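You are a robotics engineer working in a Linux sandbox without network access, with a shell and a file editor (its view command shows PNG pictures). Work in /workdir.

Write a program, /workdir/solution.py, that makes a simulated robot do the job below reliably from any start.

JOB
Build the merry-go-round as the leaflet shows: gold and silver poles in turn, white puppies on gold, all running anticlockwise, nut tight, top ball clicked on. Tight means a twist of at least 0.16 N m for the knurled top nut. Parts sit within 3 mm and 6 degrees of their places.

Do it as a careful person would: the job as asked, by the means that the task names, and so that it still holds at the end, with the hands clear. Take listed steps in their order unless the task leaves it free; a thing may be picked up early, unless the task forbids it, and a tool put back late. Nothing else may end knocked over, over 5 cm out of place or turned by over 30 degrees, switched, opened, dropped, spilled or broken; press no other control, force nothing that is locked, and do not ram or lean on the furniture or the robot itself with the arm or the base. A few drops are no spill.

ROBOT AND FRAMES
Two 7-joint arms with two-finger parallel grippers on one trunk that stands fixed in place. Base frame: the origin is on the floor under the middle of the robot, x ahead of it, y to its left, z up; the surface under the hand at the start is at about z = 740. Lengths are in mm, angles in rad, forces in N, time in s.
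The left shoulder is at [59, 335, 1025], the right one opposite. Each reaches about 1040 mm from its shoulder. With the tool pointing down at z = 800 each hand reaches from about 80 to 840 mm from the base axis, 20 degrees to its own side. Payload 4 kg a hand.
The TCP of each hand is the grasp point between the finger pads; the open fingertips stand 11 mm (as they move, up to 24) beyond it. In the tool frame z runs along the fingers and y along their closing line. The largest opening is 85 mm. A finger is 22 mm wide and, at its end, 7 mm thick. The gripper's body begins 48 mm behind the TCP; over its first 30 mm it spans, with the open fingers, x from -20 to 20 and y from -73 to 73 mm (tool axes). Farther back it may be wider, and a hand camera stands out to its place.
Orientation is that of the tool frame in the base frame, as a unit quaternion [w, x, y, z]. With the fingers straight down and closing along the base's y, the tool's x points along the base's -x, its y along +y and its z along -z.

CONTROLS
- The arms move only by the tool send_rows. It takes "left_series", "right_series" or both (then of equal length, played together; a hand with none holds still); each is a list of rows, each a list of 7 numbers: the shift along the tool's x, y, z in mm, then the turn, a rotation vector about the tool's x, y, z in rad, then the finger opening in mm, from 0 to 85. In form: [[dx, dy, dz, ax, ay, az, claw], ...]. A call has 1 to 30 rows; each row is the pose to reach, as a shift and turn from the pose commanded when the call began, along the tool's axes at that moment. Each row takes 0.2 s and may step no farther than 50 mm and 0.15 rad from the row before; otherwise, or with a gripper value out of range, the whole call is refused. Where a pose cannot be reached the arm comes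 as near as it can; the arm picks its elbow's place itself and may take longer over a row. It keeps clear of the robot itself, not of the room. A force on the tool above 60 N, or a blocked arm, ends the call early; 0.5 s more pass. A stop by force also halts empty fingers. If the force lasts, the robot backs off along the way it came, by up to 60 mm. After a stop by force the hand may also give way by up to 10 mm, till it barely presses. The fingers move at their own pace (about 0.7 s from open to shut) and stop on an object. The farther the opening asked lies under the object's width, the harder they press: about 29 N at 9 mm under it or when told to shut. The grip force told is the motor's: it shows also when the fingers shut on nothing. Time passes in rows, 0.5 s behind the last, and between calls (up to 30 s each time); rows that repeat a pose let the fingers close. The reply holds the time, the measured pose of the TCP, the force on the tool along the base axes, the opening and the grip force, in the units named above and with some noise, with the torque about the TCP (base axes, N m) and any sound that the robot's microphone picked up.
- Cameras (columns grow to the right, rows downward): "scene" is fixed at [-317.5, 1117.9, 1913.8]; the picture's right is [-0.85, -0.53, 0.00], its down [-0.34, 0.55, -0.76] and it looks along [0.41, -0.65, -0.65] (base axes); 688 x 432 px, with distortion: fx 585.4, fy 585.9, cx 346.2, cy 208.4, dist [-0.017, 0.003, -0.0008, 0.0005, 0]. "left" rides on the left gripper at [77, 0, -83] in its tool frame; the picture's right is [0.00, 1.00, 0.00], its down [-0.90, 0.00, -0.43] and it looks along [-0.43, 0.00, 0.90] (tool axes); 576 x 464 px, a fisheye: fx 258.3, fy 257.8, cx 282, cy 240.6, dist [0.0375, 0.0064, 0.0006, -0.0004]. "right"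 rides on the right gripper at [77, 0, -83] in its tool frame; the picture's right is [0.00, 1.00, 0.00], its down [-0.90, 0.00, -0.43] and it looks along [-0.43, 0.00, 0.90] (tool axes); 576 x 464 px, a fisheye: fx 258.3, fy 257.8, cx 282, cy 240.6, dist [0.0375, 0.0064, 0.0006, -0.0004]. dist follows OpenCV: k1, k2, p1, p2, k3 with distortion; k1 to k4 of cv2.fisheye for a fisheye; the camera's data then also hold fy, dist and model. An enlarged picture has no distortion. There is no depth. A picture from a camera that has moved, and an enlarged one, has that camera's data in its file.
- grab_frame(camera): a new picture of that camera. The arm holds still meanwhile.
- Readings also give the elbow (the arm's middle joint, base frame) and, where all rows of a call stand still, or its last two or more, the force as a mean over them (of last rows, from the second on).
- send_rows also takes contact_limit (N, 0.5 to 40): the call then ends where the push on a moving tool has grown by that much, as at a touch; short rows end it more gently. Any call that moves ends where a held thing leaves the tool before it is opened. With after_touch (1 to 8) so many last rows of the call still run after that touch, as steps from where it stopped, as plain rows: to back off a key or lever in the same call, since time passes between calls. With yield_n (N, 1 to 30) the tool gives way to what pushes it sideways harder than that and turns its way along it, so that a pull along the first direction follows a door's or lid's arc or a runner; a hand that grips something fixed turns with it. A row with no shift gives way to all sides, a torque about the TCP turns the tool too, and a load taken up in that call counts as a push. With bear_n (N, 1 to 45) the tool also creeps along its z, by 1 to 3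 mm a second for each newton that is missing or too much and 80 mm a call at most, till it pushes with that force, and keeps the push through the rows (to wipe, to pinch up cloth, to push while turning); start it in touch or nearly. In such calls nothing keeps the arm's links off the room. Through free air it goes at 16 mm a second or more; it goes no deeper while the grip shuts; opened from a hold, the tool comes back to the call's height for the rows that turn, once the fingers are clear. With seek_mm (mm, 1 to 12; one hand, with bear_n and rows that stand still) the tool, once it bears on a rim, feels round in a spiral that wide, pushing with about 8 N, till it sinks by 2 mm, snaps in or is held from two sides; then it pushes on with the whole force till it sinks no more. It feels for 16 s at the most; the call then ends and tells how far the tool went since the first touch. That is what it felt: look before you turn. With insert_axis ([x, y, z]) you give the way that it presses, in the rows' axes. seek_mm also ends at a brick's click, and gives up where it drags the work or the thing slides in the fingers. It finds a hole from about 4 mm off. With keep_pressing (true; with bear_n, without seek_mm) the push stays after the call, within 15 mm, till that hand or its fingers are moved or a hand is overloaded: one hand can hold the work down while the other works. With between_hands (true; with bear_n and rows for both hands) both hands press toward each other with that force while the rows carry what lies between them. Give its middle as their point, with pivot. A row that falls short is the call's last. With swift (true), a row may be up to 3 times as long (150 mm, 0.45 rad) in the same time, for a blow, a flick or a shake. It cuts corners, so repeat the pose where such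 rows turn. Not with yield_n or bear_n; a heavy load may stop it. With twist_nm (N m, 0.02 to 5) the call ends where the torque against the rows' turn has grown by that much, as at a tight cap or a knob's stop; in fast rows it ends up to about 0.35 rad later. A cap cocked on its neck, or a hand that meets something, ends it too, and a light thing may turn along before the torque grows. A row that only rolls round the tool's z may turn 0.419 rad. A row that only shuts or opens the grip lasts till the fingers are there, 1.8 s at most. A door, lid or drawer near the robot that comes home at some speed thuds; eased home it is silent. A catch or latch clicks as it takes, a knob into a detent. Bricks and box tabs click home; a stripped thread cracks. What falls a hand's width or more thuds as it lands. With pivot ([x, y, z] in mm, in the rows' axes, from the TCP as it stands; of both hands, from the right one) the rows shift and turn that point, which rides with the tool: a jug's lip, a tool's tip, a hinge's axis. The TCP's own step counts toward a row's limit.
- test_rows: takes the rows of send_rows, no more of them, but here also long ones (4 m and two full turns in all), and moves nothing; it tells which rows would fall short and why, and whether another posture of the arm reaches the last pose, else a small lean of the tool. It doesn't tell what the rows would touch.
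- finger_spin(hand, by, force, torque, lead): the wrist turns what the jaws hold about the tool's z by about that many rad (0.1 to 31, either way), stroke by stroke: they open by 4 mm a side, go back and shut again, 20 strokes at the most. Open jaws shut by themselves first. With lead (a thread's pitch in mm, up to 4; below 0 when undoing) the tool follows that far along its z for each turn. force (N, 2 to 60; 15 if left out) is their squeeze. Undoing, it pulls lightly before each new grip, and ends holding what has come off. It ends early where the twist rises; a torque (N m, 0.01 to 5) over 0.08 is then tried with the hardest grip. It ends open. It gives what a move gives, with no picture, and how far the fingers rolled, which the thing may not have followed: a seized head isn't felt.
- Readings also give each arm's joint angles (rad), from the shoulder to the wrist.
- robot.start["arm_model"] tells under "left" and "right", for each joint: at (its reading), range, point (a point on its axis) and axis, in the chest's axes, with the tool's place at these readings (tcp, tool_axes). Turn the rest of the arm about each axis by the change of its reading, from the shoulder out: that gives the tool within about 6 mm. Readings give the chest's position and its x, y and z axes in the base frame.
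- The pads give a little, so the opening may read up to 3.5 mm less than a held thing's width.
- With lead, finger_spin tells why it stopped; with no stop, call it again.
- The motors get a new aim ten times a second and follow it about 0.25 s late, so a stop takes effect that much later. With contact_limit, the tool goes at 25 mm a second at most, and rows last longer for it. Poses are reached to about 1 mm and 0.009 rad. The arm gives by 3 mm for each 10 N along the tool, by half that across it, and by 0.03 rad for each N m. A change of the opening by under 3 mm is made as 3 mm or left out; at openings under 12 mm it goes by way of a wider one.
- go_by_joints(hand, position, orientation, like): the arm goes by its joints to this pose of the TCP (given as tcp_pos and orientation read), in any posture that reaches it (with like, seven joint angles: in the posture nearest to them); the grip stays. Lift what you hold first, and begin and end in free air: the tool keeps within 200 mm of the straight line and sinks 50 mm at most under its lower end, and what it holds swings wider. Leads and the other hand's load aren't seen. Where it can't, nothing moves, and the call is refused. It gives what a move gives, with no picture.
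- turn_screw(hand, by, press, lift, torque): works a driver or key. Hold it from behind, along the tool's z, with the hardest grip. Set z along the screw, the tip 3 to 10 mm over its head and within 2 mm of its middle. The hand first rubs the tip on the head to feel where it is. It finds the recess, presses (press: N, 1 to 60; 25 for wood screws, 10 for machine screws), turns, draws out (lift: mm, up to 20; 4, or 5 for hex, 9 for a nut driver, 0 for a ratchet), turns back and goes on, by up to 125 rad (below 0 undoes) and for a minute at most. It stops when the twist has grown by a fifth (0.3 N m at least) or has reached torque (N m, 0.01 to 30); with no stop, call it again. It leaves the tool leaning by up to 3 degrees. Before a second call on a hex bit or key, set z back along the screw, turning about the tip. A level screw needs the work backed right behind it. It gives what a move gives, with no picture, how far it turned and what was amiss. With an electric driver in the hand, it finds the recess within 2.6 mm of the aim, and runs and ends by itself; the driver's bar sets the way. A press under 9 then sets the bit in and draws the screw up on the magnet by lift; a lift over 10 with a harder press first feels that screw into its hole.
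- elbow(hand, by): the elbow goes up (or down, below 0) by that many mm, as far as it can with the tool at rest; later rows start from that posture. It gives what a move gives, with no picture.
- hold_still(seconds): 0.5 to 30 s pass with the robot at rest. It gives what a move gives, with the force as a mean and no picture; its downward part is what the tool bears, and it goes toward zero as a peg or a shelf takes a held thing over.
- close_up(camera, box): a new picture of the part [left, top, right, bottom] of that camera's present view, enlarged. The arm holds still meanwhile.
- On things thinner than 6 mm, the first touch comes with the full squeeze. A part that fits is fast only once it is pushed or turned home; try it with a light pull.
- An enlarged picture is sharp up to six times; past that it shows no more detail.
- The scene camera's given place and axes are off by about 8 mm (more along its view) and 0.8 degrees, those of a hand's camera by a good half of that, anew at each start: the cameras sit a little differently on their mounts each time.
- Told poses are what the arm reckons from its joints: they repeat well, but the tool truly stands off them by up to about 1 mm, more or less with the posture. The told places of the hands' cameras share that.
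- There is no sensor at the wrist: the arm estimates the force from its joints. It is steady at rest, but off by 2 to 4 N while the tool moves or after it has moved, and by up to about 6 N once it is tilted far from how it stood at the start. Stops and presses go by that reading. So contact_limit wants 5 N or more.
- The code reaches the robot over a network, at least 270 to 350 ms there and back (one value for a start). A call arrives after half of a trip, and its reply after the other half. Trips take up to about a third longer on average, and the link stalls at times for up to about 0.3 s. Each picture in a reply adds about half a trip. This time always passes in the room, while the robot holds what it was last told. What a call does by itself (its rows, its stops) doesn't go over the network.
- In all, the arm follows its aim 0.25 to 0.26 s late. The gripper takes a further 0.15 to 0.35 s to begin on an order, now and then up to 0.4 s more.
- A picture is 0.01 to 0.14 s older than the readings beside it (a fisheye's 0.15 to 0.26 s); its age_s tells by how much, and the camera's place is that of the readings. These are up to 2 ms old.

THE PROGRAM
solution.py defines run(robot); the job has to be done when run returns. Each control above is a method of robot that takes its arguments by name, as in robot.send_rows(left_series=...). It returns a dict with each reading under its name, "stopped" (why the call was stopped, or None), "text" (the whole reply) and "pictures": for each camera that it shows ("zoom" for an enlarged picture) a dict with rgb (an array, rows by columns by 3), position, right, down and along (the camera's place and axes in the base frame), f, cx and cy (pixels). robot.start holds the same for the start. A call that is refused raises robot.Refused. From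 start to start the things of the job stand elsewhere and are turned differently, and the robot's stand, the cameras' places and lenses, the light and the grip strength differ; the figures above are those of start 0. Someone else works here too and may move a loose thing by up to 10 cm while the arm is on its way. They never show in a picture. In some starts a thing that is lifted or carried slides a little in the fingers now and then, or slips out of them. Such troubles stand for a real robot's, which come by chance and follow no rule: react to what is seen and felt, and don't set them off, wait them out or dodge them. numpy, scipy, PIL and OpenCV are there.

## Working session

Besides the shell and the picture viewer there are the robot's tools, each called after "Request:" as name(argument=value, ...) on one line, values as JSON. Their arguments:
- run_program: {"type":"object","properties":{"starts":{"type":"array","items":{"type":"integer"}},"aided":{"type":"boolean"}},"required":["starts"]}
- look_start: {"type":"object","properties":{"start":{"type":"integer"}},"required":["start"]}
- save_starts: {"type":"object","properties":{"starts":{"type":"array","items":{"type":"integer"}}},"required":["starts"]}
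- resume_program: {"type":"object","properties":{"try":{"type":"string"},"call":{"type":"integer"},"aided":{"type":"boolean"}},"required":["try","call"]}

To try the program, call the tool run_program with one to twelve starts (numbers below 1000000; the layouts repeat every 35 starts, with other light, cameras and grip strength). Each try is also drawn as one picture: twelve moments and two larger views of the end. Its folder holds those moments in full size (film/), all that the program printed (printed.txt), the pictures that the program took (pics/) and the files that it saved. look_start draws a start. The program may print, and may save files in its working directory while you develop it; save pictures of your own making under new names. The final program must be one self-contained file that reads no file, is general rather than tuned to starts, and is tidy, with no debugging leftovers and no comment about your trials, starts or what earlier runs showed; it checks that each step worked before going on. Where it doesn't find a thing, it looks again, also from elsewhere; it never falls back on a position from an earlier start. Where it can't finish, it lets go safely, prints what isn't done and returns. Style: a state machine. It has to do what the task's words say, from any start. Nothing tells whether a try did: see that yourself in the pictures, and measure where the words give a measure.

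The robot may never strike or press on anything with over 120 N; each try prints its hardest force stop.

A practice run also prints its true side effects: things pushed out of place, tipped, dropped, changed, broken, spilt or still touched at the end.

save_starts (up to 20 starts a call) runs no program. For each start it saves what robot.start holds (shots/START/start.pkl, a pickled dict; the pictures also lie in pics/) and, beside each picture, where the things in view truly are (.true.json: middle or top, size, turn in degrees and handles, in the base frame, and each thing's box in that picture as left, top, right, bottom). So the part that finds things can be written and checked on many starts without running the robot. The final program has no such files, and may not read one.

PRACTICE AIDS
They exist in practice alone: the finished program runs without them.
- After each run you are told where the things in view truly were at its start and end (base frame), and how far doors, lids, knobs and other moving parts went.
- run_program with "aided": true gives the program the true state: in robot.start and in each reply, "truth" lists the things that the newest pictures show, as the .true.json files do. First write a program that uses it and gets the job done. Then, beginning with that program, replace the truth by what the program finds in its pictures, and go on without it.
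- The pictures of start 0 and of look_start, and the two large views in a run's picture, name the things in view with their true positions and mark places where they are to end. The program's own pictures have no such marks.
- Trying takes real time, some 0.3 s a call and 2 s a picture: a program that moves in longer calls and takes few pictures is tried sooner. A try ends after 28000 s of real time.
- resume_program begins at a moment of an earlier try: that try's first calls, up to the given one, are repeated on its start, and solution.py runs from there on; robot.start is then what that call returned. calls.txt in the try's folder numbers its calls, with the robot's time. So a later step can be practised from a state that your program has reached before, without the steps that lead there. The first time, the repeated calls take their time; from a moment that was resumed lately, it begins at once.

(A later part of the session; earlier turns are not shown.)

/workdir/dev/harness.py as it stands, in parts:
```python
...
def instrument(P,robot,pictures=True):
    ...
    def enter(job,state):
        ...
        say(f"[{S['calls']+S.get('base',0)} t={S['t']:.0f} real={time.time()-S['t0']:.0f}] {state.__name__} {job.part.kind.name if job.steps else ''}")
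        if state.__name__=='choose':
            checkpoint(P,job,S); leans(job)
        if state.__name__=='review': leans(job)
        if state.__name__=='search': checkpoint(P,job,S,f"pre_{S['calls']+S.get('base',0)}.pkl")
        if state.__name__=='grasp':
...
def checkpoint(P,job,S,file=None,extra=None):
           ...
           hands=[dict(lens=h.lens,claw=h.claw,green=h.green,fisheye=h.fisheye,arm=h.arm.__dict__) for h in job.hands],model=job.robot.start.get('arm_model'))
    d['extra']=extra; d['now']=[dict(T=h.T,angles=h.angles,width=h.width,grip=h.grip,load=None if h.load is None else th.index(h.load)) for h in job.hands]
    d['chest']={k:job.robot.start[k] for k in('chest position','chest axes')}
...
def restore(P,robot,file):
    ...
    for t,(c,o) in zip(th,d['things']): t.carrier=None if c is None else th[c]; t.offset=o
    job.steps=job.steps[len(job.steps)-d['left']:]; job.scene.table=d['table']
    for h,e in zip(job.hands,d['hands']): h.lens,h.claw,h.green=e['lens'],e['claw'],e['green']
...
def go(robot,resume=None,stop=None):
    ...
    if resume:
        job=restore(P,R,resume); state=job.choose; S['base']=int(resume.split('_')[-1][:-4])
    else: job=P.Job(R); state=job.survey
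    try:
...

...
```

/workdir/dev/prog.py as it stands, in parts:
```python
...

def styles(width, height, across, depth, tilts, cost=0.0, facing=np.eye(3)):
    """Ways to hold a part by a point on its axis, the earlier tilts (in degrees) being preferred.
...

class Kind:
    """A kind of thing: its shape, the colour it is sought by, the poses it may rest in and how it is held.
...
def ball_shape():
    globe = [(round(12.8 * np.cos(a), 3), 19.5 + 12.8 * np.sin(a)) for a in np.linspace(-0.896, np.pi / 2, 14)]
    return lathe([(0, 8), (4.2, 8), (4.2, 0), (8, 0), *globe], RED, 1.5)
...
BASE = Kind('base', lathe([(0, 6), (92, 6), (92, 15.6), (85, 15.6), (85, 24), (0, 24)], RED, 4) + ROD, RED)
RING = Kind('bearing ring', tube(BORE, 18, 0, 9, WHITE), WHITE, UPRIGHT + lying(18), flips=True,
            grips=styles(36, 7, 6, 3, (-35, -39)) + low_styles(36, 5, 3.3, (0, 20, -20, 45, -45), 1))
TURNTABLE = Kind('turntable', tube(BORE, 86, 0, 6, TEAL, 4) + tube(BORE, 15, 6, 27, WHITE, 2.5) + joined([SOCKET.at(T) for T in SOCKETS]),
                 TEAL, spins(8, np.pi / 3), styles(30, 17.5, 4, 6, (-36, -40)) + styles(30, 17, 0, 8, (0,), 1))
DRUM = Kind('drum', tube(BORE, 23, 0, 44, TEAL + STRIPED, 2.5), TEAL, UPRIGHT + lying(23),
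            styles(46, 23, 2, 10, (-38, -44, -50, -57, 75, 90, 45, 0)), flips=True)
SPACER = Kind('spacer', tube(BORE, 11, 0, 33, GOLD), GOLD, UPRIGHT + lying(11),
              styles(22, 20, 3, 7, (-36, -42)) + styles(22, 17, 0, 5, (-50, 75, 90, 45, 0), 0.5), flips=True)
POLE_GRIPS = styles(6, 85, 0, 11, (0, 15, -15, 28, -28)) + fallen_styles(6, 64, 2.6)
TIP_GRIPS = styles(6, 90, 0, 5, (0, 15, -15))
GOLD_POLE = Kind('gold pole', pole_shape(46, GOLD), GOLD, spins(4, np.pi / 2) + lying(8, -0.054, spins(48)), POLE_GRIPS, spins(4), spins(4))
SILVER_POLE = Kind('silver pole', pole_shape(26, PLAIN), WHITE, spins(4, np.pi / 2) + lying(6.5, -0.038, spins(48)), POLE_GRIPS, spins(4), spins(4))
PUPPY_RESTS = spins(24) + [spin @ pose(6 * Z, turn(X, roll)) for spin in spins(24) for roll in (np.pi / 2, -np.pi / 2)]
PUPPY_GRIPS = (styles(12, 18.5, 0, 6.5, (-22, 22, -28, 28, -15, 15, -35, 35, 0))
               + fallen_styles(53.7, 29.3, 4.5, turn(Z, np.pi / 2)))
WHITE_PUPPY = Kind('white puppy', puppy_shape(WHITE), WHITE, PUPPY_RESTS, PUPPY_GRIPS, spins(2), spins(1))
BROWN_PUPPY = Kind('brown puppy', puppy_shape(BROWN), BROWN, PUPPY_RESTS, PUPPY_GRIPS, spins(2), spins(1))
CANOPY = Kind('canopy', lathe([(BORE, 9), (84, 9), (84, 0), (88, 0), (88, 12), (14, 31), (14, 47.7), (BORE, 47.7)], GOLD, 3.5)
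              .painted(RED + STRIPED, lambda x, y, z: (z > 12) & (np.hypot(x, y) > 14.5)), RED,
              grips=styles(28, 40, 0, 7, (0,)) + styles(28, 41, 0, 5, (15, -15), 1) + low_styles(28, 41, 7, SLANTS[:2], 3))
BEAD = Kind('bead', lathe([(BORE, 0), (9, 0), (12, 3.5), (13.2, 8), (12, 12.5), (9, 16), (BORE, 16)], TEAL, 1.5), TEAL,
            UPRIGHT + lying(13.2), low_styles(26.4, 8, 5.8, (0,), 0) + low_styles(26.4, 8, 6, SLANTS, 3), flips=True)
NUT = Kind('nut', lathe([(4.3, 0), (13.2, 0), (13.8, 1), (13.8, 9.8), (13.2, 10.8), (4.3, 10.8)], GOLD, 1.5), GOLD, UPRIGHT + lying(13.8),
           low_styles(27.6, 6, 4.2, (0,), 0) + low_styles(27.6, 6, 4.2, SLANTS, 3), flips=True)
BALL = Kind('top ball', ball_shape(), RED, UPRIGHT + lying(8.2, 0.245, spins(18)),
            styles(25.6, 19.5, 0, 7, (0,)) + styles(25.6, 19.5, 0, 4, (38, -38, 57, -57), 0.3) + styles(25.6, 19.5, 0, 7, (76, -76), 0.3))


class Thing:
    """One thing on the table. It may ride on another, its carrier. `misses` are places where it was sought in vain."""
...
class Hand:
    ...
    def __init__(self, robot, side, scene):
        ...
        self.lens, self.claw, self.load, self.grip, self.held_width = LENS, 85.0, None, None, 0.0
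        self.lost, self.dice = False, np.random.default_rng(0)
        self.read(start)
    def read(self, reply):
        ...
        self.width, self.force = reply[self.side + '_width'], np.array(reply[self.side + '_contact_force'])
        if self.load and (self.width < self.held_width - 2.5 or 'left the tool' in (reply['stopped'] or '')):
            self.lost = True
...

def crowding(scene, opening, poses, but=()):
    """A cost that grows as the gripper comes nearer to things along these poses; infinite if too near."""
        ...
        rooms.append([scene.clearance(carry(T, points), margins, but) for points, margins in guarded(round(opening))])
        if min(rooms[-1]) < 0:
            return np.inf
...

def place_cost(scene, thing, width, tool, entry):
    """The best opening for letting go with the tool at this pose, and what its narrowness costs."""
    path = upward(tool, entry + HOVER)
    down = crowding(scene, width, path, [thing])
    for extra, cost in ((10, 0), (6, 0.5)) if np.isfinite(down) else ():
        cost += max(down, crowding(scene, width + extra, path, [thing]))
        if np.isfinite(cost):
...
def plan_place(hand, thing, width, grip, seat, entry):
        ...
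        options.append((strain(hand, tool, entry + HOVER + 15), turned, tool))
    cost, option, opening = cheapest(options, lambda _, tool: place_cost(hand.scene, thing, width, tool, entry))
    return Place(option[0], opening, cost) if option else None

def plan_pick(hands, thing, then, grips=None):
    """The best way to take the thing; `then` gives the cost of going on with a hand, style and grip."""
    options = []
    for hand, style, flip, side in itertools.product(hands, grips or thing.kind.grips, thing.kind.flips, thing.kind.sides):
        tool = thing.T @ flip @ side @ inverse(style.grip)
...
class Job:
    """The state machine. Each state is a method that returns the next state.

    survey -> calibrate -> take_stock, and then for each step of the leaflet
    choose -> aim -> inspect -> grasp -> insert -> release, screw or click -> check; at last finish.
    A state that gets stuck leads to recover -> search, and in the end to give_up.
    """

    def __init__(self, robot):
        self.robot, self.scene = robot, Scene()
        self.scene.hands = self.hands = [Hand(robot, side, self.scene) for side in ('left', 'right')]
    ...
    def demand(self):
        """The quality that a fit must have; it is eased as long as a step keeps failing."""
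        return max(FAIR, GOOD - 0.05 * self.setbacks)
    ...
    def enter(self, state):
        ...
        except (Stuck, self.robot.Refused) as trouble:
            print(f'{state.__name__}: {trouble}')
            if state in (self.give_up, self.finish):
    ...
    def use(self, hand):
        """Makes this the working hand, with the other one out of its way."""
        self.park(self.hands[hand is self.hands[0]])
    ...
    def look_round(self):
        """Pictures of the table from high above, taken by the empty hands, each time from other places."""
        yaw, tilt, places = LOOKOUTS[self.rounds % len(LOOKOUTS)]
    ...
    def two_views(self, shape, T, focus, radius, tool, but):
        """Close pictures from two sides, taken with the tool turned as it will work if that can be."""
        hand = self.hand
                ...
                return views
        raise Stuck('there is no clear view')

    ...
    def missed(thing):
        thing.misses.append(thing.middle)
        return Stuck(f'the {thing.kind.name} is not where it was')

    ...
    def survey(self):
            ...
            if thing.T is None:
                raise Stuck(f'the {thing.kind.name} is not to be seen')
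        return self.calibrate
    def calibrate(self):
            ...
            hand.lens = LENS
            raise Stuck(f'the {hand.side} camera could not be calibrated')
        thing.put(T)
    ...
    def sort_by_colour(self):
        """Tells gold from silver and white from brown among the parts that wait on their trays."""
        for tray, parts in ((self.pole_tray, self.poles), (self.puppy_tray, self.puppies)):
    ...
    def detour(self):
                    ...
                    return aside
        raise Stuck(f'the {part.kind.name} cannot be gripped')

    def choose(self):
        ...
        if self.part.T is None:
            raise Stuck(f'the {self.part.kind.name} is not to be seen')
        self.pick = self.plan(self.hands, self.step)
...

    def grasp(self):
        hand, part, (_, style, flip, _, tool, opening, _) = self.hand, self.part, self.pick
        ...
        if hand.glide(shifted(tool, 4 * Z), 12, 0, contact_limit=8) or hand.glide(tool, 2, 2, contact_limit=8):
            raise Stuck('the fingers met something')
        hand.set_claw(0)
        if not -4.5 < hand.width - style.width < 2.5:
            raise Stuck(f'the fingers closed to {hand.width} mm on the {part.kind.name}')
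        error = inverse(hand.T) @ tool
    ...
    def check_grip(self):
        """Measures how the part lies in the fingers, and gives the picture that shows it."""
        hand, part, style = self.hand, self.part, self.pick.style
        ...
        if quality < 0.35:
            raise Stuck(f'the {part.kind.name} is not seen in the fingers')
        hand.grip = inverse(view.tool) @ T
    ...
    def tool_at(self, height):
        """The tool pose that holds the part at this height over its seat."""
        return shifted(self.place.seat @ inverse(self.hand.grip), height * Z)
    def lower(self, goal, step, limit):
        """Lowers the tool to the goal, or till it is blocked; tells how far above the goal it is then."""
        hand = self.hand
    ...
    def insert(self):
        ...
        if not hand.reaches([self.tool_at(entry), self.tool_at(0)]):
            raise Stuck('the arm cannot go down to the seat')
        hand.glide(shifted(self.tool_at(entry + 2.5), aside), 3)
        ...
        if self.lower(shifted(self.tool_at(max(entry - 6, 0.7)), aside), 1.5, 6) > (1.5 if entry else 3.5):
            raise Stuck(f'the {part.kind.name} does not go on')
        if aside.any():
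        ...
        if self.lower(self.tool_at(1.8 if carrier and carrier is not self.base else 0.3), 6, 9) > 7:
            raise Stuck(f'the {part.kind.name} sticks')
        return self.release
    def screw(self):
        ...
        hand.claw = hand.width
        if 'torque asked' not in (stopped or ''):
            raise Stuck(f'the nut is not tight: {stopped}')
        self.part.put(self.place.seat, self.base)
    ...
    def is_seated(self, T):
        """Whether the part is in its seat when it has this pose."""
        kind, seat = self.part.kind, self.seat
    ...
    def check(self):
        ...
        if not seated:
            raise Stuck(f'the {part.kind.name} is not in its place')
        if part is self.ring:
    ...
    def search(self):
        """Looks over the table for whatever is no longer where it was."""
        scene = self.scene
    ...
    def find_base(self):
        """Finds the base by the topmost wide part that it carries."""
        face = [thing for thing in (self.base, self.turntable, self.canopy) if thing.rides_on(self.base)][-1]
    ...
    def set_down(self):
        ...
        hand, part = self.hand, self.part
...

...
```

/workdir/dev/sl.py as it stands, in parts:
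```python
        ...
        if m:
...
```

View /workdir/dev/m1.png

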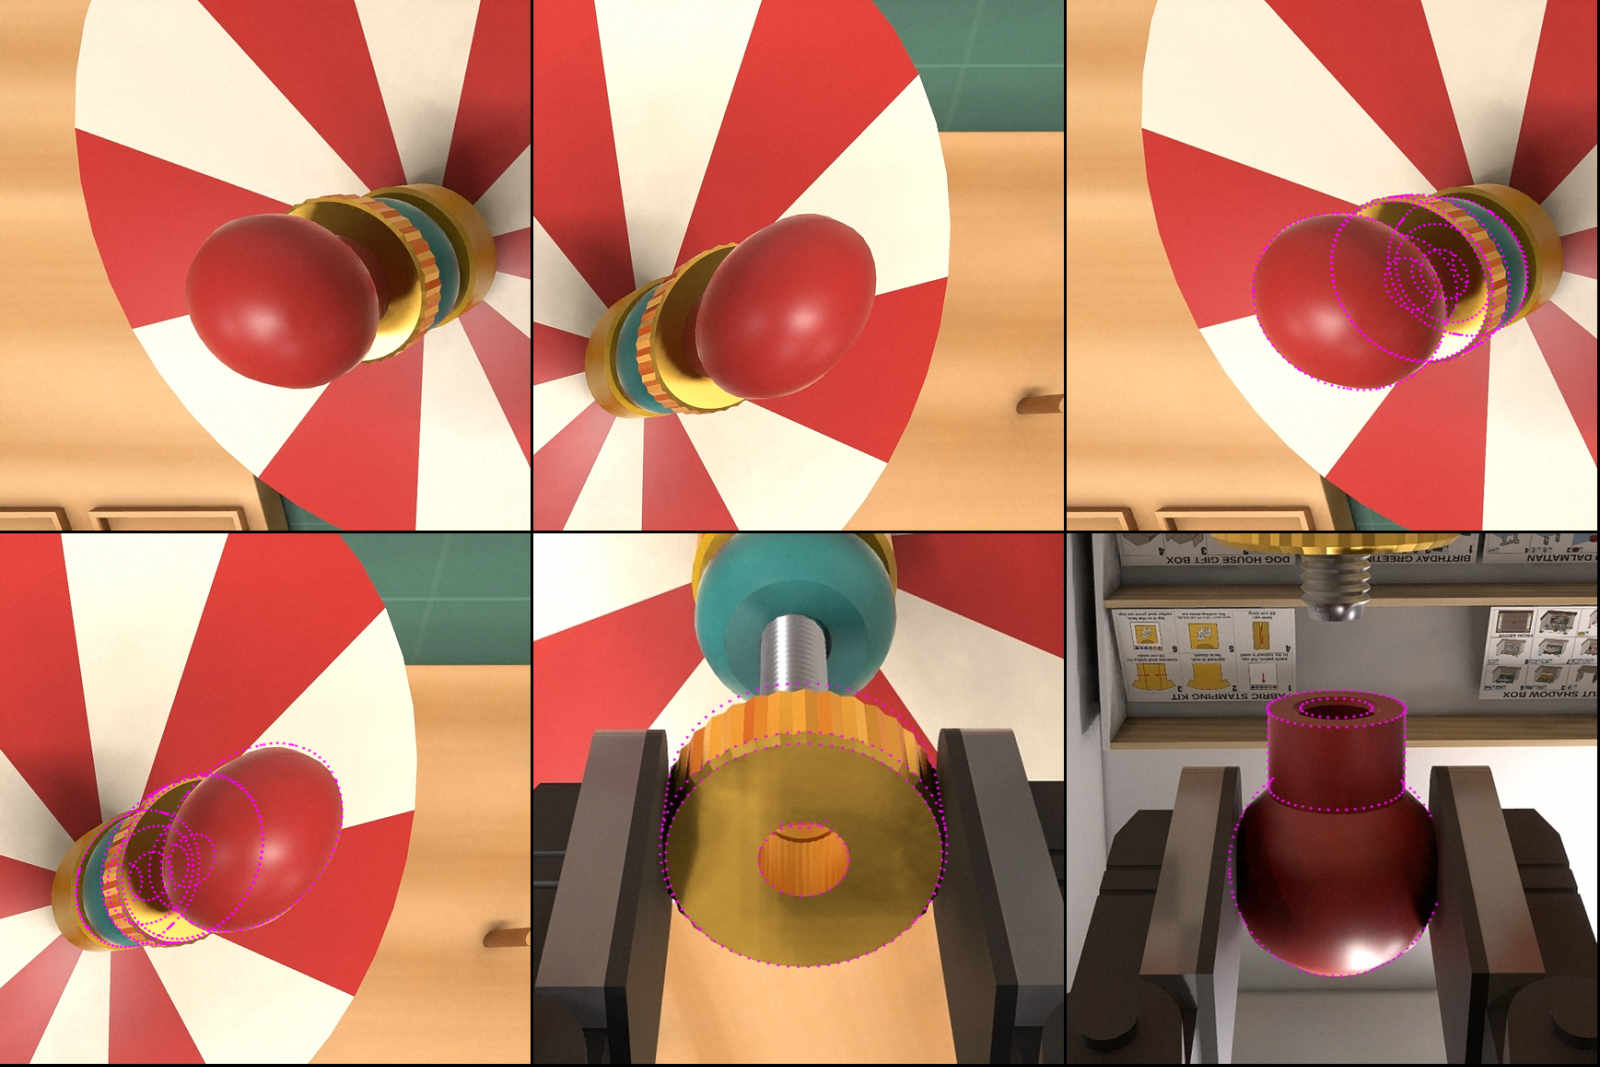

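```bash
cd /workdir/dev && python3 - <<'EOF'
s=open('src/20_parts.py').read()
a=s.index("def styles("); b=s.index("class Kind:")
s=s[:a]+'''def styles(width, point, across, depth, tilts, cost=0.0, facing=np.eye(3)):
    """Ways to hold a part by a point, the earlier tilts (in degrees) being preferred.

    The point lies `depth` behind the fingertips and `across` off the pads' middle. The fingers close
    along the y axis of `facing`. A style's grip is the part's pose in the tool frame.
    """
    on_pad = [across, 0, fingertip(width) - depth]
    return [Style(width, np.array(point), pose(on_pad, tool_axes(0, np.radians(tilt)).T) @ inverse(pose(point, facing)), cost + 0.15 * rank)
            for rank, tilt in enumerate(tilts)]


def low_styles(width, point, overlap, tilts, cost, facing=np.eye(3), plumb=0):
    """Grips close over the table: the lowest corner of the pads reaches past the held point only by the overlap.

    `plumb` is the tilt at which the tool points straight down when the part lies on the table.
    """
    leans = np.radians(np.subtract(tilts, plumb))
    return [styles(width, point, overlap * np.sin(lean) - 11 * np.sign(lean), overlap * np.cos(lean), [tilt], cost + 0.15 * rank, facing)[0]
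            for rank, (tilt, lean) in enumerate(zip(tilts, leans))]


def fallen_styles(width, point, overlap, cost=3, facing=np.eye(3)):
    """Grips for a part that lies on its side; the slanting ones let it be stood up."""
    tilts = np.array([45, 57, 70, 90, 110, 128])
    return [style for sign in (1, -1) for style in low_styles(width, point, overlap, sign * tilts, cost, facing, sign * 90)]


def puppy_styles(half_turn):
    """A standing puppy is held by its flanks, a lying one from nose to tail or from a foot to what is above it."""
    grips = styles(12, 18.5 * Z, 0, 6.5, (-22, 22, -28, 28, -15, 15, -35, 35, 0), 0, half_turn)
    for overlap, cost in ((4.5, 3), (2, 5)):
        grips += fallen_styles(53.7, [1.65, 0, 29.3], overlap, cost, turn(Z, np.pi / 2) @ half_turn)
        for roll in (np.pi / 2, -np.pi / 2):
            grips += low_styles(35.6, [18.5, 0, 20.3], overlap, (0, 25, -25), cost, turn(X, roll) @ half_turn)
            grips += low_styles(32.5, [-22, 0, 17.4], overlap, (0, 25, -25), cost + 2, turn(X, roll) @ half_turn)
    return grips


'''+s[b:]
a=s.index("RING = Kind("); b=s.index("class Thing:")
s=s[:a]+'''RING = Kind('bearing ring', tube(BORE, 18, 0, 9, WHITE), WHITE, UPRIGHT + lying(18), flips=True,
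            grips=styles(36, 7 * Z, 6, 3, (-35, -39)) + low_styles(36, 5 * Z, 3.3, (0, 20, -20, 45, -45), 1))
TURNTABLE = Kind('turntable', tube(BORE, 86, 0, 6, TEAL, 4) + tube(BORE, 15, 6, 27, WHITE, 2.5) + joined([SOCKET.at(T) for T in SOCKETS]),
                 TEAL, spins(8, np.pi / 3), styles(30, 17.5 * Z, 4, 6, (-36, -40)) + styles(30, 17 * Z, 0, 8, (0,), 1))
DRUM = Kind('drum', tube(BORE, 23, 0, 44, TEAL + STRIPED, 2.5), TEAL, UPRIGHT + lying(23),
            styles(46, 23 * Z, 2, 10, (-38, -44, -50, -57, 75, 90, 45, 0)), flips=True)
SPACER = Kind('spacer', tube(BORE, 11, 0, 33, GOLD), GOLD, UPRIGHT + lying(11),
              styles(22, 20 * Z, 3, 7, (-36, -42)) + styles(22, 17 * Z, 0, 5, (-50, 75, 90, 45, 0), 0.5), flips=True)
POLE_GRIPS = styles(6, 85 * Z, 0, 11, (0, 15, -15, 28, -28)) + fallen_styles(6, 64 * Z, 2.6)
GOLD_POLE = Kind('gold pole', pole_shape(46, GOLD), GOLD, spins(4, np.pi / 2) + lying(8, -0.054, spins(48)), POLE_GRIPS, spins(4), spins(4))
SILVER_POLE = Kind('silver pole', pole_shape(26, PLAIN), WHITE, spins(4, np.pi / 2) + lying(6.5, -0.038, spins(48)), POLE_GRIPS, spins(4), spins(4))
PUPPY_RESTS = spins(24) + [spin @ pose(6 * Z, turn(X, roll)) for roll in (np.pi / 2, -np.pi / 2) for spin in spins(24)]
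PUPPY_GRIPS = puppy_styles(np.eye(3)) + puppy_styles(turn(Z, np.pi))
WHITE_PUPPY = Kind('white puppy', puppy_shape(WHITE), WHITE, PUPPY_RESTS, PUPPY_GRIPS, spins(1), spins(1))
BROWN_PUPPY = Kind('brown puppy', puppy_shape(BROWN), BROWN, PUPPY_RESTS, PUPPY_GRIPS, spins(1), spins(1))
CANOPY = Kind('canopy', lathe([(BORE, 9), (84, 9), (84, 0), (88, 0), (88, 12), (14, 31), (14, 47.7), (BORE, 47.7)], GOLD, 3.5)
              .painted(RED + STRIPED, lambda x, y, z: (z > 12) & (np.hypot(x, y) > 14.5)), RED,
              grips=styles(28, 40 * Z, 0, 7, (0,)) + styles(28, 41 * Z, 0, 5, (15, -15), 1) + low_styles(28, 41 * Z, 7, SLANTS[:2], 3))
BEAD = Kind('bead', lathe([(BORE, 0), (9, 0), (12, 3.5), (13.2, 8), (12, 12.5), (9, 16), (BORE, 16)], TEAL, 1.5), TEAL,
            UPRIGHT + lying(13.2), low_styles(26.4, 8 * Z, 5.8, (0,), 0) + low_styles(26.4, 8 * Z, 6, SLANTS, 3), flips=True)
NUT = Kind('nut', lathe([(4.3, 0), (7, 0), (7, 4), (13.8, 4), (13.8, 11.4), (13.2, 12), (4.3, 12)], GOLD, 1.5), GOLD, UPRIGHT + lying(13.8),
           low_styles(27.6, 8 * Z, 5, (0,), 0) + low_styles(27.6, 8 * Z, 5.5, SLANTS, 2))
BALL = Kind('top ball', ball_shape(), RED, UPRIGHT + lying(8.2, 0.235, spins(18)),
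            styles(25, 19.5 * Z, 0, 7, (0,)) + styles(25, 19.5 * Z, 0, 4, (38, -38, 57, -57), 0.3) + styles(25, 19.5 * Z, 0, 7, (76, -76), 0.3))
POLE_TIP_GRIPS = styles(6, 90 * Z, 0, 5, (0, 15, -15))
PRESS_ON_BALL = styles(0, 32 * Z, 0, -5, (0,))


'''+s[b:]
s=s.replace("globe = [(round(12.8 * np.cos(a), 3), 19.5 + 12.8 * np.sin(a)) for a in np.linspace(-0.896, np.pi / 2, 14)]","globe = [(round(12.6 * np.cos(a), 3), 19.5 + 12.6 * np.sin(a)) for a in np.linspace(-0.883, np.pi / 2, 14)]")
open('src/20_parts.py','w').write(s)

s=open('src/60_plan.py').read()
s=s.replace('''def crowding(scene, opening, poses, but=()):''','''def crowding(scene, opening, poses, but=(), slack=0.0):''').replace("if min(rooms[-1]) < 0:","if min(rooms[-1]) < -slack:")
s=s.replace("def place_cost(scene, thing, width, tool, entry):","def place_cost(scene, thing, width, tool, entry, slack):")
s=s.replace("down = crowding(scene, width, path, [thing])","down = crowding(scene, width, path, [thing], slack)").replace("crowding(scene, width + extra, path, [thing]))","crowding(scene, width + extra, path, [thing], slack))")
s=s.replace("lambda _, tool: place_cost(hand.scene, thing, width, tool, entry))","lambda _, tool: place_cost(hand.scene, thing, width, tool, entry, 1.2 * bool(hand.load)))")
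s=s.replace("def plan_pick(hands, thing, then, grips=None):","def plan_pick(hands, thing, grips, then=lambda *_: 0.0):").replace("itertools.product(hands, grips or thing.kind.grips,","itertools.product(hands, grips,")
open('src/60_plan.py','w').write(s)
EOF
sed -n '/^def plan_pick/,/^def viewpoint/p' src/60_plan.py | head -5; cat > src/70_job.py <<'EOF'
# ---------------------------------------------------------------- the job

Step = namedtuple('Step', 'state part carrier seat entry', defaults=[0.0])
PATIENCE, PITCH = 9, 1.25
TWISTS = [(16, 0.25)] * 3 + [(4, 0.25)] + [(6, 0.19)] * 2
LOOKOUTS = [(np.pi, 0.35, [(520, 390), (520, 130), (270, 130), (270, 390)]),
            (2.2, 0.2, [(560, 270), (420, 520), (400, 270), (420, 0), (220, 260)]),
            (4.1, 0.2, [(540, 450), (540, 60), (330, -30), (330, 230), (260, 480)])]


class Job:
    """The state machine. Each state is a method that returns the next state.

    survey -> calibrate -> take_stock -> next_step, which starts one of these until it comes to finish:
        choose -> aim -> inspect -> grasp -> insert -> release -> check -> done   (to build a part in)
        review <-> straighten, then done                                          (before the canopy)
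        screw -> check -> done                                                    (the nut)
        click -> check -> done                                                    (the ball)
    A state that gets stuck leads to recover -> search, and in the end to give_up.
    """

    def __init__(self, robot):
        self.robot, self.scene = robot, Scene()
        self.scene.hands = self.hands = [Hand(robot, side, self.scene) for side in ('left', 'right')]
        self.leaflet, self.pole_tray, self.puppy_tray, self.base, self.turntable, self.canopy, self.ring = self.large = [
            Thing(kind) for kind in (LEAFLET, POLE_TRAY, PUPPY_TRAY, BASE, TURNTABLE, CANOPY, RING)]
        drum, spacer, ball, nut, bead = self.small = [Thing(kind) for kind in (DRUM, SPACER, BALL, NUT, BEAD)]
        self.poles = [Thing(kind) for kind in (GOLD_POLE, SILVER_POLE) * 3]
        self.puppies = [Thing(kind) for kind in (WHITE_PUPPY, BROWN_PUPPY) * 3]
        self.scene.things = self.large + self.small + self.poles + self.puppies

        def on_rod(part, height, state=self.choose):
            return Step(state, part, self.base, pose(height * Z), ROD_TOP - height)

        poles = [Step(self.choose, pole, self.turntable, socket, 14) for pole, socket in zip(self.poles, SOCKETS)]
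        puppies = [Step(self.choose, puppy, pole, pose((collar - 7) * Z, turn(Z, np.pi / 2)), POLE_TOP - collar)
                   for puppy, pole, collar in zip(self.puppies, self.poles, (46, 26) * 3)]
        self.steps = [on_rod(self.ring, 24), on_rod(self.turntable, 33), on_rod(drum, 60), on_rod(spacer, 104),
                      *poles, *puppies[::2], *puppies[1::2], on_rod(self.turntable, 33, self.review),
                      on_rod(self.canopy, 128), on_rod(bead, 176), on_rod(nut, 201), on_rod(nut, 192.5, self.screw),
                      on_rod(ball, 206.5), on_rod(ball, 205, self.click)]
        self.hand, self.uncalibrated, self.views, self.crooked = self.hands[0], list(self.hands), [], []
        self.pick = self.place = self.origin = self.leaning = None
        self.setbacks = self.passes = self.rounds = 0

    @property
    def step(self):
        return self.steps[0]

    @property
    def part(self):
        return self.step.part

    @property
    def seat(self):
        return self.step.carrier.T @ self.step.seat if self.step.carrier else self.step.seat

    @property
    def demand(self):
        """The quality that a fit must have; it is eased as long as a step keeps failing."""
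        return max(FAIR, GOOD - 0.04 * self.setbacks)

    def run(self):
        state = self.survey
        while state:
            state = self.enter(state)

    def enter(self, state):
        try:
            return state()
        except (Stuck, self.robot.Refused) as trouble:
            print(f'{state.__name__}: {trouble}')
            if state in (self.give_up, self.finish):
                return None
            self.setbacks += 1
            return self.recover if self.setbacks < PATIENCE else self.give_up

    # -- helpers

    def park(self, hand):
        if hand.arm.side * hand.T[1, 3] < 380 or hand.T[2, 3] < 980:
            x, z, R = (450, 1000, hand.T[:3, :3]) if hand.load else (300, 1085, tool_axes(0))
            poses = [pose([x, hand.arm.side * 460, z], turn(Z, yaw) @ R) for yaw in np.arange(24) * np.pi / 12]
            postures = [hand.arm.posture([T], hand.angles) for T in poses]
            hand.travel(poses[np.argmin([np.abs(angles - hand.angles).max() + 0.3 * effort for angles, effort in postures])])

    def use(self, hand):
        """Makes this the working hand, with the other one out of its way."""
        self.park(self.hands[hand is self.hands[0]])
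        self.hand = hand

    def look_round(self):
        """Pictures of the table from high above, taken by the empty hands, each time from other places."""
        yaw, tilt, places = LOOKOUTS[self.rounds % len(LOOKOUTS)]
        self.rounds, self.views = self.rounds + 1, []
        free = [hand for hand in self.hands if not hand.load]
        for hand in free:
            self.use(hand)
            for x, y in places + [(480, -90), (300, -110)] * (len(free) == 1):
                T = pose([x, hand.arm.side * y, 1085], tool_axes(yaw, tilt))
                if np.isfinite(hand.arm.posture([T])[1]) and hand.room(T) > SWING_ROOM:
                    hand.travel(T)
                    self.views.append(hand.survey())

    def two_views(self, shape, T, focus, radius, tool, but):
        """Close pictures from two sides, taken with the tool turned as it will work if that can be."""
        hand = self.hand
        yaw = heading(tool[:3, 1]) - np.pi / 2
        swings = np.roll([0, 0.8, -0.8, 1.6, -1.6, 2.4, -2.4, np.pi], -(self.setbacks // 2))
        others = [turn(Z, swing) @ tool[:3, :3] if hand.load else tool_axes(yaw + swing, tilt) for swing in swings for tilt in (0, -0.4)]
        for R in [tool[:3, :3]] * (self.setbacks < 2) + others:
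            poses = plan_views(hand, shape, T, focus, radius, R, but)
            if poses:
                views = []
                for at in poses:
                    hand.travel(at, [tool] if np.isfinite(hand.arm.posture([at, tool])[1]) else [])
                    views.append(hand.look(carry(T, focus), radius))
                return views
        raise Stuck('there is no clear view')

    def views_of(self, part, tool):
        return self.two_views(part.shape, part.T, part.shape.middle, part.shape.radius + 10, tool, [part])

    @staticmethod
    def missed(thing):
        thing.misses.append(thing.middle)
        return Stuck(f'the {thing.kind.name} is not where it was')

    # -- getting to know the table

    def survey(self):
        for hand in self.hands:
            hand.glide(raised(hand.T, 1085), settle=0)
        self.look_round()
        self.scene.table = table_outline(self.views)
        for thing in self.large:
            level = TABLE if thing in self.large[:4] else None
            side = {self.pole_tray: -1, self.puppy_tray: 1}.get(thing, 0)
            found = [T for likeness, T in sightings(self.views, thing, self.scene, level) if likeness > 0.1 and side * T[1, 3] >= 0]
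            if found:
                thing.put(found[0])
        for thing in self.large:
            if thing.T is None:
                raise Stuck(f'the {thing.kind.name} is not to be seen')
        return self.calibrate

    def calibrate(self):
        hand = self.uncalibrated[-1]
        self.use(hand)
        thing = max((self.ring, self.turntable), key=lambda thing: hand.arm.side * thing.T[1, 3])
        point, poses = thing.middle, []
        sights = itertools.cycle([(0.3, 300, -0.35, -0.1), (-0.25, 330, 0.35, -0.5), (0.0, 390, 0, 0.1), (0.45, 310, 0.3, 0.0)])
        for yaw in np.arange(8) * np.pi / 4 + 0.3 * self.setbacks:
            for tilt, *sight in itertools.islice(sights, 4):
                T = viewpoint(point, tool_axes(yaw, tilt), *sight)
                angles, effort = hand.arm.posture([T])
                if effort < 2.5 and T[2, 3] > 900 and hand.room(T) > 29:
                    poses.append((angles[6], T))
                    break
        views = []
        for _, T in sorted(poses, key=lambda entry: entry[0]):
            hand.travel(T)
            views.append(hand.look(point, thing.shape.radius + 16))
        T, quality = calibrate(views, thing.shape, thing.T, self.scene.solids([thing]))
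        if quality < FAIR:
            hand.lens = LENS
            raise Stuck(f'the {hand.side} camera could not be calibrated')
        thing.put(T)
        self.uncalibrated.pop()
        return self.calibrate if self.uncalibrated else self.take_stock

    def take_stock(self):
        for thing in self.large[:-1]:
            near = best_views(self.views, thing.middle, 5)
            thing.put(fit(near, thing.shape, thing.T, [5, 5, 2, 0.002, 0.002, 0.05], self.scene.solids([thing]), 8).T)
        for tray, holders, parts in ((self.pole_tray, POLE_HOLDERS, self.poles), (self.puppy_tray, CRADLES, self.puppies)):
            for part, holder in zip(parts, holders):
                part.put(tray.T @ holder, tray)
        self.sort_by_colour()
        for thing in self.small:
            thing.put(whereabouts(self.views, thing, self.scene))
        self.setbacks = 0
        return self.next_step

    def sort_by_colour(self):
        """Tells gold from silver and white from brown among the parts that wait on their trays."""
        for tray, parts in ((self.pole_tray, self.poles), (self.puppy_tray, self.puppies)):
            waiting = [part for part in parts[::2] + parts[1::2] if part.carrier is tray]
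            seen = [(best_views(self.views, part.middle, 3), part.T) for part in waiting]
            if all(views for views, _ in seen):
                seen.sort(key=lambda entry: -scan(entry[0], parts[0].shape, [entry[1]], 3, 1, self.scene.solids(parts))[0])
                for part, (_, T) in zip(waiting, seen):
                    part.shift_to(T)

    # -- building a part in

    def next_step(self):
        if self.steps and not self.step.carrier:
            self.steps.pop(0)
        return self.step.state if self.steps else self.finish

    def plan(self, hands, step):
        def placing(hand, style, grip):
            seat = step.carrier.T @ step.seat if step.carrier else step.seat
            place = plan_place(hand, step.part, style.width, grip, seat, step.entry)
            return place.cost if place else np.inf
        return plan_pick(hands, step.part, step.part.kind.grips, placing)

    def asides(self, rests):
        """Steps that set the part down at free places of the table in some of these rest poses."""
        part = self.part
        for place in itertools.islice(self.scene.spare_places([part]), 5):
            for k in thin_out(len(rests), 5):
                yield Step(self.choose, part, None, shifted(rests[k], place - [*carry(rests[k], part.shape.middle)[:2], 0]))

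    def detour(self):
        """A step that sets the part down where it can be taken anew as its seat needs, or else where it has room."""
        part = self.part
        origin, carrier = part.T, part.carrier
        for aside in self.asides([rest for rest in part.kind.rests if (rest[2, 2] > 0.9) != (part in self.poles)]):
            part.put(aside.seat)
            onward = self.plan(self.hands, self.step)
            part.put(origin, carrier)
            if onward and self.plan(self.hands, aside):
                return aside
        nearest = max(rest[2, :3] @ origin[2, :3] for rest in part.kind.rests)
        for aside in self.asides([rest for rest in part.kind.rests if rest[2, :3] @ origin[2, :3] > nearest - 0.01]):
            if self.plan(self.hands, aside):
                return aside
        raise Stuck(f'the {part.kind.name} cannot be gripped')

    def choose(self):
        if self.part.T is None:
            raise Stuck(f'the {self.part.kind.name} is not to be seen')
        self.passes += 1
        if self.passes > 2 * PATIENCE:
            return self.give_up
        self.pick = self.plan(self.hands, self.step)
        if not self.pick:
            self.steps.insert(0, self.detour())
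            self.pick = self.plan(self.hands, self.step)
        return self.aim

    def aim(self):
        """Measures where the part is to go."""
        self.use(self.pick.hand)
        hand, step, carrier = self.hand, self.step, self.step.carrier
        grip = hand.grip if hand.load else self.pick.grip
        place = plan_place(hand, self.part, self.pick.style.width, grip, self.seat, step.entry)
        tool = shifted(place.seat @ inverse(grip), Z * (step.entry + HOVER)) if place else hand.T
        if carrier is self.base:
            self.measure_rod(self.two_views(ROD_TIP, carrier.T, (ROD_TOP - 10) * Z, 26, tool, [carrier]))
        elif carrier is self.turntable:
            self.measure_turntable(self.two_views(carrier.shape, carrier.T, step.seat[:3, 3] + 10 * Z, 35, tool, [carrier]))
        elif carrier:
            views = self.views_of(carrier, tool)
            self.measure_turntable(views)
            self.leaning, quality = self.on_turntable(views, carrier)
            if quality < self.demand:
                raise Stuck(f'the {carrier.kind.name} does not stand in its socket')
        return self.insert if hand.load else self.inspect

    def measure_rod(self, views):
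        T, quality = located(views, ROD_TIP, [self.base.T], 5, [2, 2, 2, 0.001, 0.001, 0.001], self.scene.solids([self.base]))
        if quality < self.demand:
            raise self.missed(self.base)
        self.base.put(T)
        self.base.misses.clear()

    def measure_turntable(self, views):
        table = self.turntable
        starts = [table.T @ pose(R=turn(Z, angle)) for angle in sorted(np.radians(np.arange(-28, 29, 2)), key=abs)]
        T, quality = located(views, table.shape, starts, 2, [1.5, 1.5, 1.5, 0.01, 0.01, 0.05], self.scene.solids([table]))
        if quality < self.demand - 0.1:
            raise self.missed(table)
        table.shift_to(T)
        table.misses.clear()

    def on_turntable(self, views, part, rise=0.7):
        """The fit of a built-in pole or puppy, which may lean and turn within the play of the socket."""
        pole = part if part in self.poles else part.carrier
        offset = inverse(pole.T) @ part.T
        return located(views, part.shape, [T @ offset for T in leanings(pole.T)], 0, [0.4, 0.4, rise, 0.04, 0.04, 0.003 if part is pole else 0.06],
                       self.scene.solids([part]), pivot=carry(inverse(offset), 5 * Z))

    def inspect(self):
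        """Measures where the part lies."""
        part = self.part
        T, quality = measured(self.views_of(part, self.pick.tool), part, self.scene)
        if quality < self.demand:
            raise self.missed(part)
        part.shift_to(T)
        part.misses.clear()
        if self.step.carrier and self.is_seated(T):
            return self.done
        self.pick = self.plan([self.hand], self.step)
        return self.grasp if self.pick else self.next_step

    def approach(self, tool, height, opening):
        """Brings the fingers down to the tool pose from this height over it."""
        hand = self.hand
        hand.claw = opening
        hand.travel(shifted(tool, Z * height), [tool])
        if hand.glide(shifted(tool, 4 * Z), 12, 0, contact_limit=8) or hand.glide(tool, 2, 2, contact_limit=8):
            raise Stuck('the fingers met something')

    def grasp(self):
        hand, part, (_, style, flip, _, tool, opening, _) = self.hand, self.part, self.pick
        hand.claw = opening
        hand.travel(shifted(tool, Z * approach_height(part)), [tool])
        view = hand.look(part.middle, min(part.shape.radius + 8, 70))
        if fit([view], part.shape, part.T, [0.3, 0.3, 0.3, 0.002, 0.002, 0.005], self.scene.solids([part]), 1.2).quality < self.demand - 0.05:
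            raise self.missed(part)
        self.descend(tool)
        hand.set_claw(0)
        if not -4.5 < hand.width - style.width < 2.5:
            raise Stuck(f'the fingers closed to {hand.width} mm on the {part.kind.name}')
        error = inverse(hand.T) @ tool
        hand.grip = pose(error[:3, 3] * [1, 0, 1], turn(Y, rotvec(error[:3, :3])[1])) @ inverse(tool) @ part.T @ flip
        hand.load, hand.held_width = part, hand.width
        self.origin = part.T, part.carrier
        part.put(None)
        hand.rise(40, 10)
        return self.insert

    def descend(self, tool):
        if self.hand.glide(shifted(tool, 4 * Z), 12, 0, contact_limit=8) or self.hand.glide(tool, 2, 2, contact_limit=8):
            raise Stuck('the fingers met something')

    def check_grip(self):
        """Measures how the part lies in the fingers, and gives the picture that shows it."""
        hand, part, style = self.hand, self.part, self.pick.style
        middle = part.shape.middle if part.shape.radius < 60 else style.point
        view = hand.look(carry(hand.T @ hand.grip, middle) - 6 * Z, min(part.shape.radius + 10, 60))
        view.screens = view.screens[:1]
        T, quality = in_fingers(view, part.shape, hand.grip, style.point, self.scene.solids())
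        if quality < 0.35:
            raise Stuck(f'the {part.kind.name} is not seen in the fingers')
        hand.grip = inverse(view.tool) @ T
        view.screens = hand.bodies(view.tool)
        return view

    def tool_at(self, height):
        """The tool pose that holds the part at this height over its seat."""
        return shifted(self.place.seat @ inverse(self.hand.grip), height * Z)

    def lower(self, goal, step, limit):
        """Lowers the tool to the goal, or till it is blocked; tells how far above the goal it is then."""
        hand = self.hand
        while True:
            before = hand.T[2, 3]
            if not hand.glide(goal, step, 2, contact_limit=limit) or before - hand.T[2, 3] < 1.5:
                return hand.T[2, 3] - goal[2, 3]

    def insert(self):
        hand, (_, part, carrier, _, entry) = self.hand, self.step
        self.place = plan_place(hand, part, self.pick.style.width, hand.grip, self.seat, entry)
        if not self.place:
            return self.set_down
        aside = np.zeros(3)
        if carrier:
            target, T = ROD_TIP if carrier is self.base else carrier.shape, self.leaning if carrier in self.poles else carrier.T
            aside[:2] = (carry(T, POLE_TOP * Z) - carry(carrier.T, POLE_TOP * Z))[:2]
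        hand.travel(shifted(self.tool_at(entry + HOVER), aside), [self.tool_at(0)])
        view = self.check_grip()
        if carrier and 0 < fit([view], target, T, [1, 1, 1, 0.005, 0.005, 0.01], self.scene.solids([carrier])).quality < 0.35:
            raise self.missed(carrier)
        if not hand.reaches([self.tool_at(entry), self.tool_at(0)]):
            raise Stuck('the arm cannot go down to the seat')
        hand.glide(shifted(self.tool_at(entry + 2.5), aside), 3)
        if self.lower(shifted(self.tool_at(max(entry - 6, 0.7)), aside), 1.5, 6) > (2.5 if entry else 3.5):
            raise Stuck(f'the {part.kind.name} does not go on')
        if aside.any():
            hand.glide(self.tool_at(entry - 7), 1)
        if self.lower(self.tool_at(1.8 if carrier and carrier is not self.base else 0.3), 6, 9) > 7:
            raise Stuck(f'the {part.kind.name} sticks')
        return self.release

    def release(self):
        hand, step = self.hand, self.step
        hand.unload()
        hand.set_claw(self.place.opening)
        step.part.put(self.place.seat, step.carrier)
        hand.glide(shifted(hand.T, Z * max(step.entry + HOVER, 35)), 20)
        return self.check if step.carrier else self.next_step

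    def is_seated(self, T):
        """Whether the part is in its seat when it has this pose."""
        kind, seat = self.part.kind, self.seat
        off = carry(T, kind.shape.middle) - carry(seat, kind.shape.middle)
        errors = [inverse(seat @ spin) @ T @ flip for spin in kind.seatings for flip in kind.flips]
        return (np.linalg.norm(off[:2]) < 7 and abs(off[2]) < 3.5
                and any(error[2, 2] > np.cos(0.14) and error[0, 0] > np.cos(0.3) for error in errors))

    def sits(self, views):
        """Whether the pictures show the part in its seat."""
        part = self.part
        if part.carrier is self.base:
            T, quality = located(views, part.shape, [part.T], 0, [0.6, 0.6, 5, 0.01, 0.01, 0.05], self.scene.solids([part]))
        else:
            T, quality = self.on_turntable(views, part, 5)
        return quality > self.demand - 0.1 and self.is_seated(T)

    def check(self):
        hand, part = self.hand, self.part
        if not (self.sits([hand.look(part.middle, part.shape.radius + 8)]) or self.sits(self.views_of(part, hand.T))):
            if self.step.state == self.choose:
                part.put(part.T)
            raise Stuck(f'the {part.kind.name} is not in its place')
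        return self.done

    def done(self):
        part = self.part
        part.put(max((self.seat @ spin for spin in part.kind.seatings), key=lambda T: T[:3, 0] @ part.T[:3, 0]), self.step.carrier)
        self.steps.pop(0)
        self.setbacks = self.passes = 0
        return self.next_step

    # -- setting right and fastening what is built in

    def review(self):
        """Before the canopy covers them, looks for poles and puppies that stand askew within their play."""
        table, self.crooked = self.turntable, []
        self.passes += 1
        self.use(max(self.hands, key=lambda hand: hand.arm.side * table.T[1, 3]))
        above = pose(table.middle + 100 * Z, tool_axes(np.pi + 1.2 * (self.passes - 1)))
        views = self.two_views(table.shape, table.T, 60 * Z, 95, above, self.scene.riders(self.base))
        self.measure_turntable(views)
        for part in self.poles + self.puppies:
            T, quality = self.on_turntable(views, part)
            if quality < self.demand - 0.1:
                raise Stuck(f'a {part.kind.name} is not seen in its place')
            if part in self.poles and angle_between(T[:3, 2], Z) > 0.03:
                self.crooked.append((part, T, POLE_TIP_GRIPS))
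            elif part in self.puppies and abs(wrap(heading(T[:3, 0]) - heading(part.T[:3, 0]))) > 0.055:
                self.crooked.append((part, T, PUPPY_GRIPS))
        return self.straighten if self.crooked and self.passes <= 5 else self.done

    def straighten(self):
        """Takes a part as it stands, moves it to where it should stand and lets go."""
        part, T, grips = self.crooked.pop()
        pick = plan_pick(self.hands, part, grips)
        if pick:
            self.use(pick.hand)
            hand, tool = self.hand, between(pick.tool, T @ inverse(part.T) @ pick.tool, 0.7)
            hand.claw = pick.opening
            hand.travel(shifted(tool, Z * approach_height(part)), [tool])
            self.descend(tool)
            hand.set_claw(0)
            hand.glide(pick.tool, 1)
            hand.set_claw(pick.opening)
            hand.rise(40, 15)
        return self.straighten if self.crooked else self.review

    def come_to(self, grips, shut=False):
        """Measures the part that sits on the top of the rod and brings the fingers to it."""
        part = self.part
        pick = plan_pick(self.hands, part, grips)
        if not pick:
            raise Stuck(f'the {part.kind.name} is out of reach')
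        self.use(pick.hand)
        views = self.views_of(part, pick.tool)
        T, quality = best_of(located(views, part.shape, [shifted(part.T, -sunk * Z)], 4, [2, 2, 3, 0.01, 0.01, 0.001],
                                     self.scene.solids([part])) for sunk in (0, 4, 8))
        if quality < self.demand:
            raise self.missed(self.base)
        shift = carry(T, part.shape.middle) - part.middle
        self.base.put(shifted(self.base.T, shift * [1, 1, 0]))
        part.shift_to(shifted(part.T, shift * Z))
        tool, self.hand.claw = shifted(pick.tool, shift), 0 if shut else pick.opening
        self.hand.travel(shifted(tool, 25 * Z), [tool])
        self.descend(tool)

    def screw(self):
        """Turns the nut till the twist rises well over what counts as tight."""
        self.come_to(NUT.grips[:1])
        hand = self.hand
        for by, torque in TWISTS:
            stopped = hand.read(self.robot.finger_spin(hand=hand.side, by=by, lead=PITCH, torque=torque))['stopped']
            if stopped:
                break
        hand.claw = hand.width
        hand.rise(35, 20)
        if 'torque asked' not in (stopped or ''):
            raise Stuck(f'the nut is not tight: {stopped}')
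        self.part.put(self.seat, self.base)
        return self.check

    def click(self):
        """Presses on the ball with the shut fingertips, ever harder, till it snaps in."""
        if not any(hand.snapped for hand in self.hands):
            self.come_to(PRESS_ON_BALL, shut=True)
            hand = self.hand
            rest, top = hand.force[2], hand.T[2, 3]
            while not hand.snapped and hand.force[2] - rest < 48 and top - hand.T[2, 3] < 14:
                hand.send([hand.row(shifted(hand.T, -1.5 * Z))] * 2)
            missed = top - hand.T[2, 3] >= 14
            hand.rise(50, 10)
            if missed:
                raise Stuck('the fingers missed the ball')
        self.part.put(self.seat, self.base)
        return self.check

    def finish(self):
        for hand in self.hands:
            self.park(hand)

    # -- trouble

    def recover(self):
        hand, part = self.hand, self.part
        if not hand.load and hand.claw == 0:
            hand.open_by(8)
        if hand.room(hand.T) < 9:
            hand.rise(20, 10)
        if self.uncalibrated:
            return self.survey
        if hand.load:
            return self.aim if self.setbacks % 2 and not (self.base.misses or self.turntable.misses) else self.search
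        if hand.lost:
            hand.lost = False
            for T, carrier in (self.origin, (self.seat, None)):
                if np.linalg.norm((part.middle - carry(T, part.shape.middle))[:2]) < 12:
                    part.put(T, carrier)
                    return self.next_step
            part.put(resting(part.kind, self.scene, part.middle)[0])
        return self.search

    def search(self):
        """Looks over the table for whatever is no longer where it was."""
        scene = self.scene
        self.look_round()
        self.find_base()
        for thing in scene.things:
            if thing.rides_on(self.base) or any(thing is hand.load for hand in self.hands):
                continue
            T = whereabouts(self.views, thing, scene, TABLE if thing in self.large[:3] else None)
            if thing.T is None or not np.allclose(T, thing.T):
                thing.put(T)
        self.sort_by_colour()
        return self.aim if self.pick and self.pick.hand.load else self.next_step

    def find_base(self):
        """Finds the base by the topmost wide part that it carries."""
        face = [thing for thing in (self.base, self.turntable, self.canopy) if thing.rides_on(self.base)][-1]
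        T = whereabouts(self.views, face, self.scene, face.T[2, 3])
        if not np.allclose(T, face.T):
            swing = wrap(heading(T[:3, 0]) - heading(face.T[:3, 0]), np.pi / 3) * (face is self.turntable)
            self.base.put(pose([*T[:2, 3], self.base.T[2, 3]], turn(Z, swing) @ self.base.T[:3, :3]))

    def set_down(self):
        """Puts a part that cannot be built in as it is held on a free place of the table."""
        hand, part = self.hand, self.part
        held = hand.T @ hand.grip
        rest = max(part.kind.rests, key=lambda rest: rest[2, :3] @ held[2, :3] + 0.01 * np.trace(rest[:3, :3].T @ held[:3, :3]))
        for aside in self.asides([rest]):
            if plan_place(hand, part, self.pick.style.width, hand.grip, aside.seat, 0.0):
                self.steps[:not self.step.carrier] = [aside]
                return self.insert
        raise Stuck(f'there is no room for the {part.kind.name}')

    def give_up(self):
        print('Not done:', ', '.join(f'{step.part.kind.name} ({step.state.__name__})' for step in self.steps if step.carrier))
        for hand in self.hands:
            if hand.load:
                hand.glide(shifted(hand.T, Z * (TABLE - hand.T[2, 3])), 6, 0, contact_limit=7)
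                hand.unload()
                hand.open_by(10)
                hand.rise(60, 15)
        return self.finish


def run(robot):
    Job(robot).run()
EOF
python3 - <<'EOF'
s=open('/workdir/dev/src/70_job.py').read()
a=s.index("    def approach(self"); b=s.index("    def grasp(self")
open('/workdir/dev/src/70_job.py','w').write(s[:a]+s[b:])
s=open('/workdir/dev/src/50_hand.py').read()
s=s.replace("self.lost, self.dice = False, np.random.default_rng(0)","self.lost, self.snapped, self.dice = False, False, np.random.default_rng(0)")
s=s.replace("        if self.load and (self.width <","        self.snapped |= 'snap' in str(reply.get('heard'))\n        if self.load and (self.width <")
open('/workdir/dev/src/50_hand.py','w').write(s)
s=open('/workdir/dev/harness.py').read()
s=s.replace("if state.__name__=='choose':\n            checkpoint","if state.__name__=='next_step':\n            checkpoint").replace("        if state.__name__=='review': leans(job)\n","")
s=s.replace("state=job.choose; S['base']","state=job.next_step; S['base']")
s=s.replace("job.steps=job.steps[len(job.steps)-d['left']:]","job.steps=job.steps[len(job.steps)-d['left']-3*('v2' not in d):]")
s=s.replace("d['extra']=extra;","d['v2']=1; d['extra']=extra;")
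open('/workdir/dev/harness.py','w').write(s)
s=open('/workdir/dev/sl.py').read()
s=s.replace("in('choose','survey')","in('next_step','survey')").replace("'screw','click')","'screw','click','review','straighten')")
open('/workdir/dev/sl.py','w').write(s)
EOF
python3 build.py; cat > t14.py <<'EOF'
import sys; sys.path.insert(0,'/workdir/dev')
import harness,prog as P,numpy as np,time
from prog import *
np.set_printoptions(precision=1,suppress=True,linewidth=150)
job,e=harness.offline(sys.argv[1])
for k in range(4):
    t=time.time(); job.next_step(); part=job.part
    print(part.kind.name,part.middle,part.T[2,:3]); job.choose(); p=job.pick
    print('  ->','seat' if job.step.carrier else 'aside',job.seat[:3,3],job.seat[2,:3],p.hand.side,'w',p.style.width,'tilt',np.degrees(angle_between(p.tool[:3,2],-Z)).round(),'cost',round(p.cost,1),round(time.time()-t,1),'s')
    part.put(job.seat,job.step.carrier)
    if job.step.carrier: break
EOF
python3 t14.py /workdir/runs/017_start7/ck_643.pkl
```

```text
def plan_pick(hands, thing, grips, then=lambda *_: 0.0):
    """The best way to take the thing; `then` gives the cost of going on with a hand, style and grip."""
    options = []
    for hand, style, flip, side in itertools.product(hands, grips, thing.kind.flips, thing.kind.sides):
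        tool = thing.T @ flip @ side @ inverse(style.grip)
white puppy [440.1 232.7 766.7] [-0.   1.  -0.1]
  -> aside [399.6  78.7 740. ] [0. 0. 1.] right w 53.7 tilt 53.0 cost 13.1 5.4 s
white puppy [400.   80.  759.5] [0. 0. 1.]
  -> seat [533.8  35.  818.1] [-0.  0.  1.] left w 12 tilt 22.0 cost 4.5 1.9 s
```

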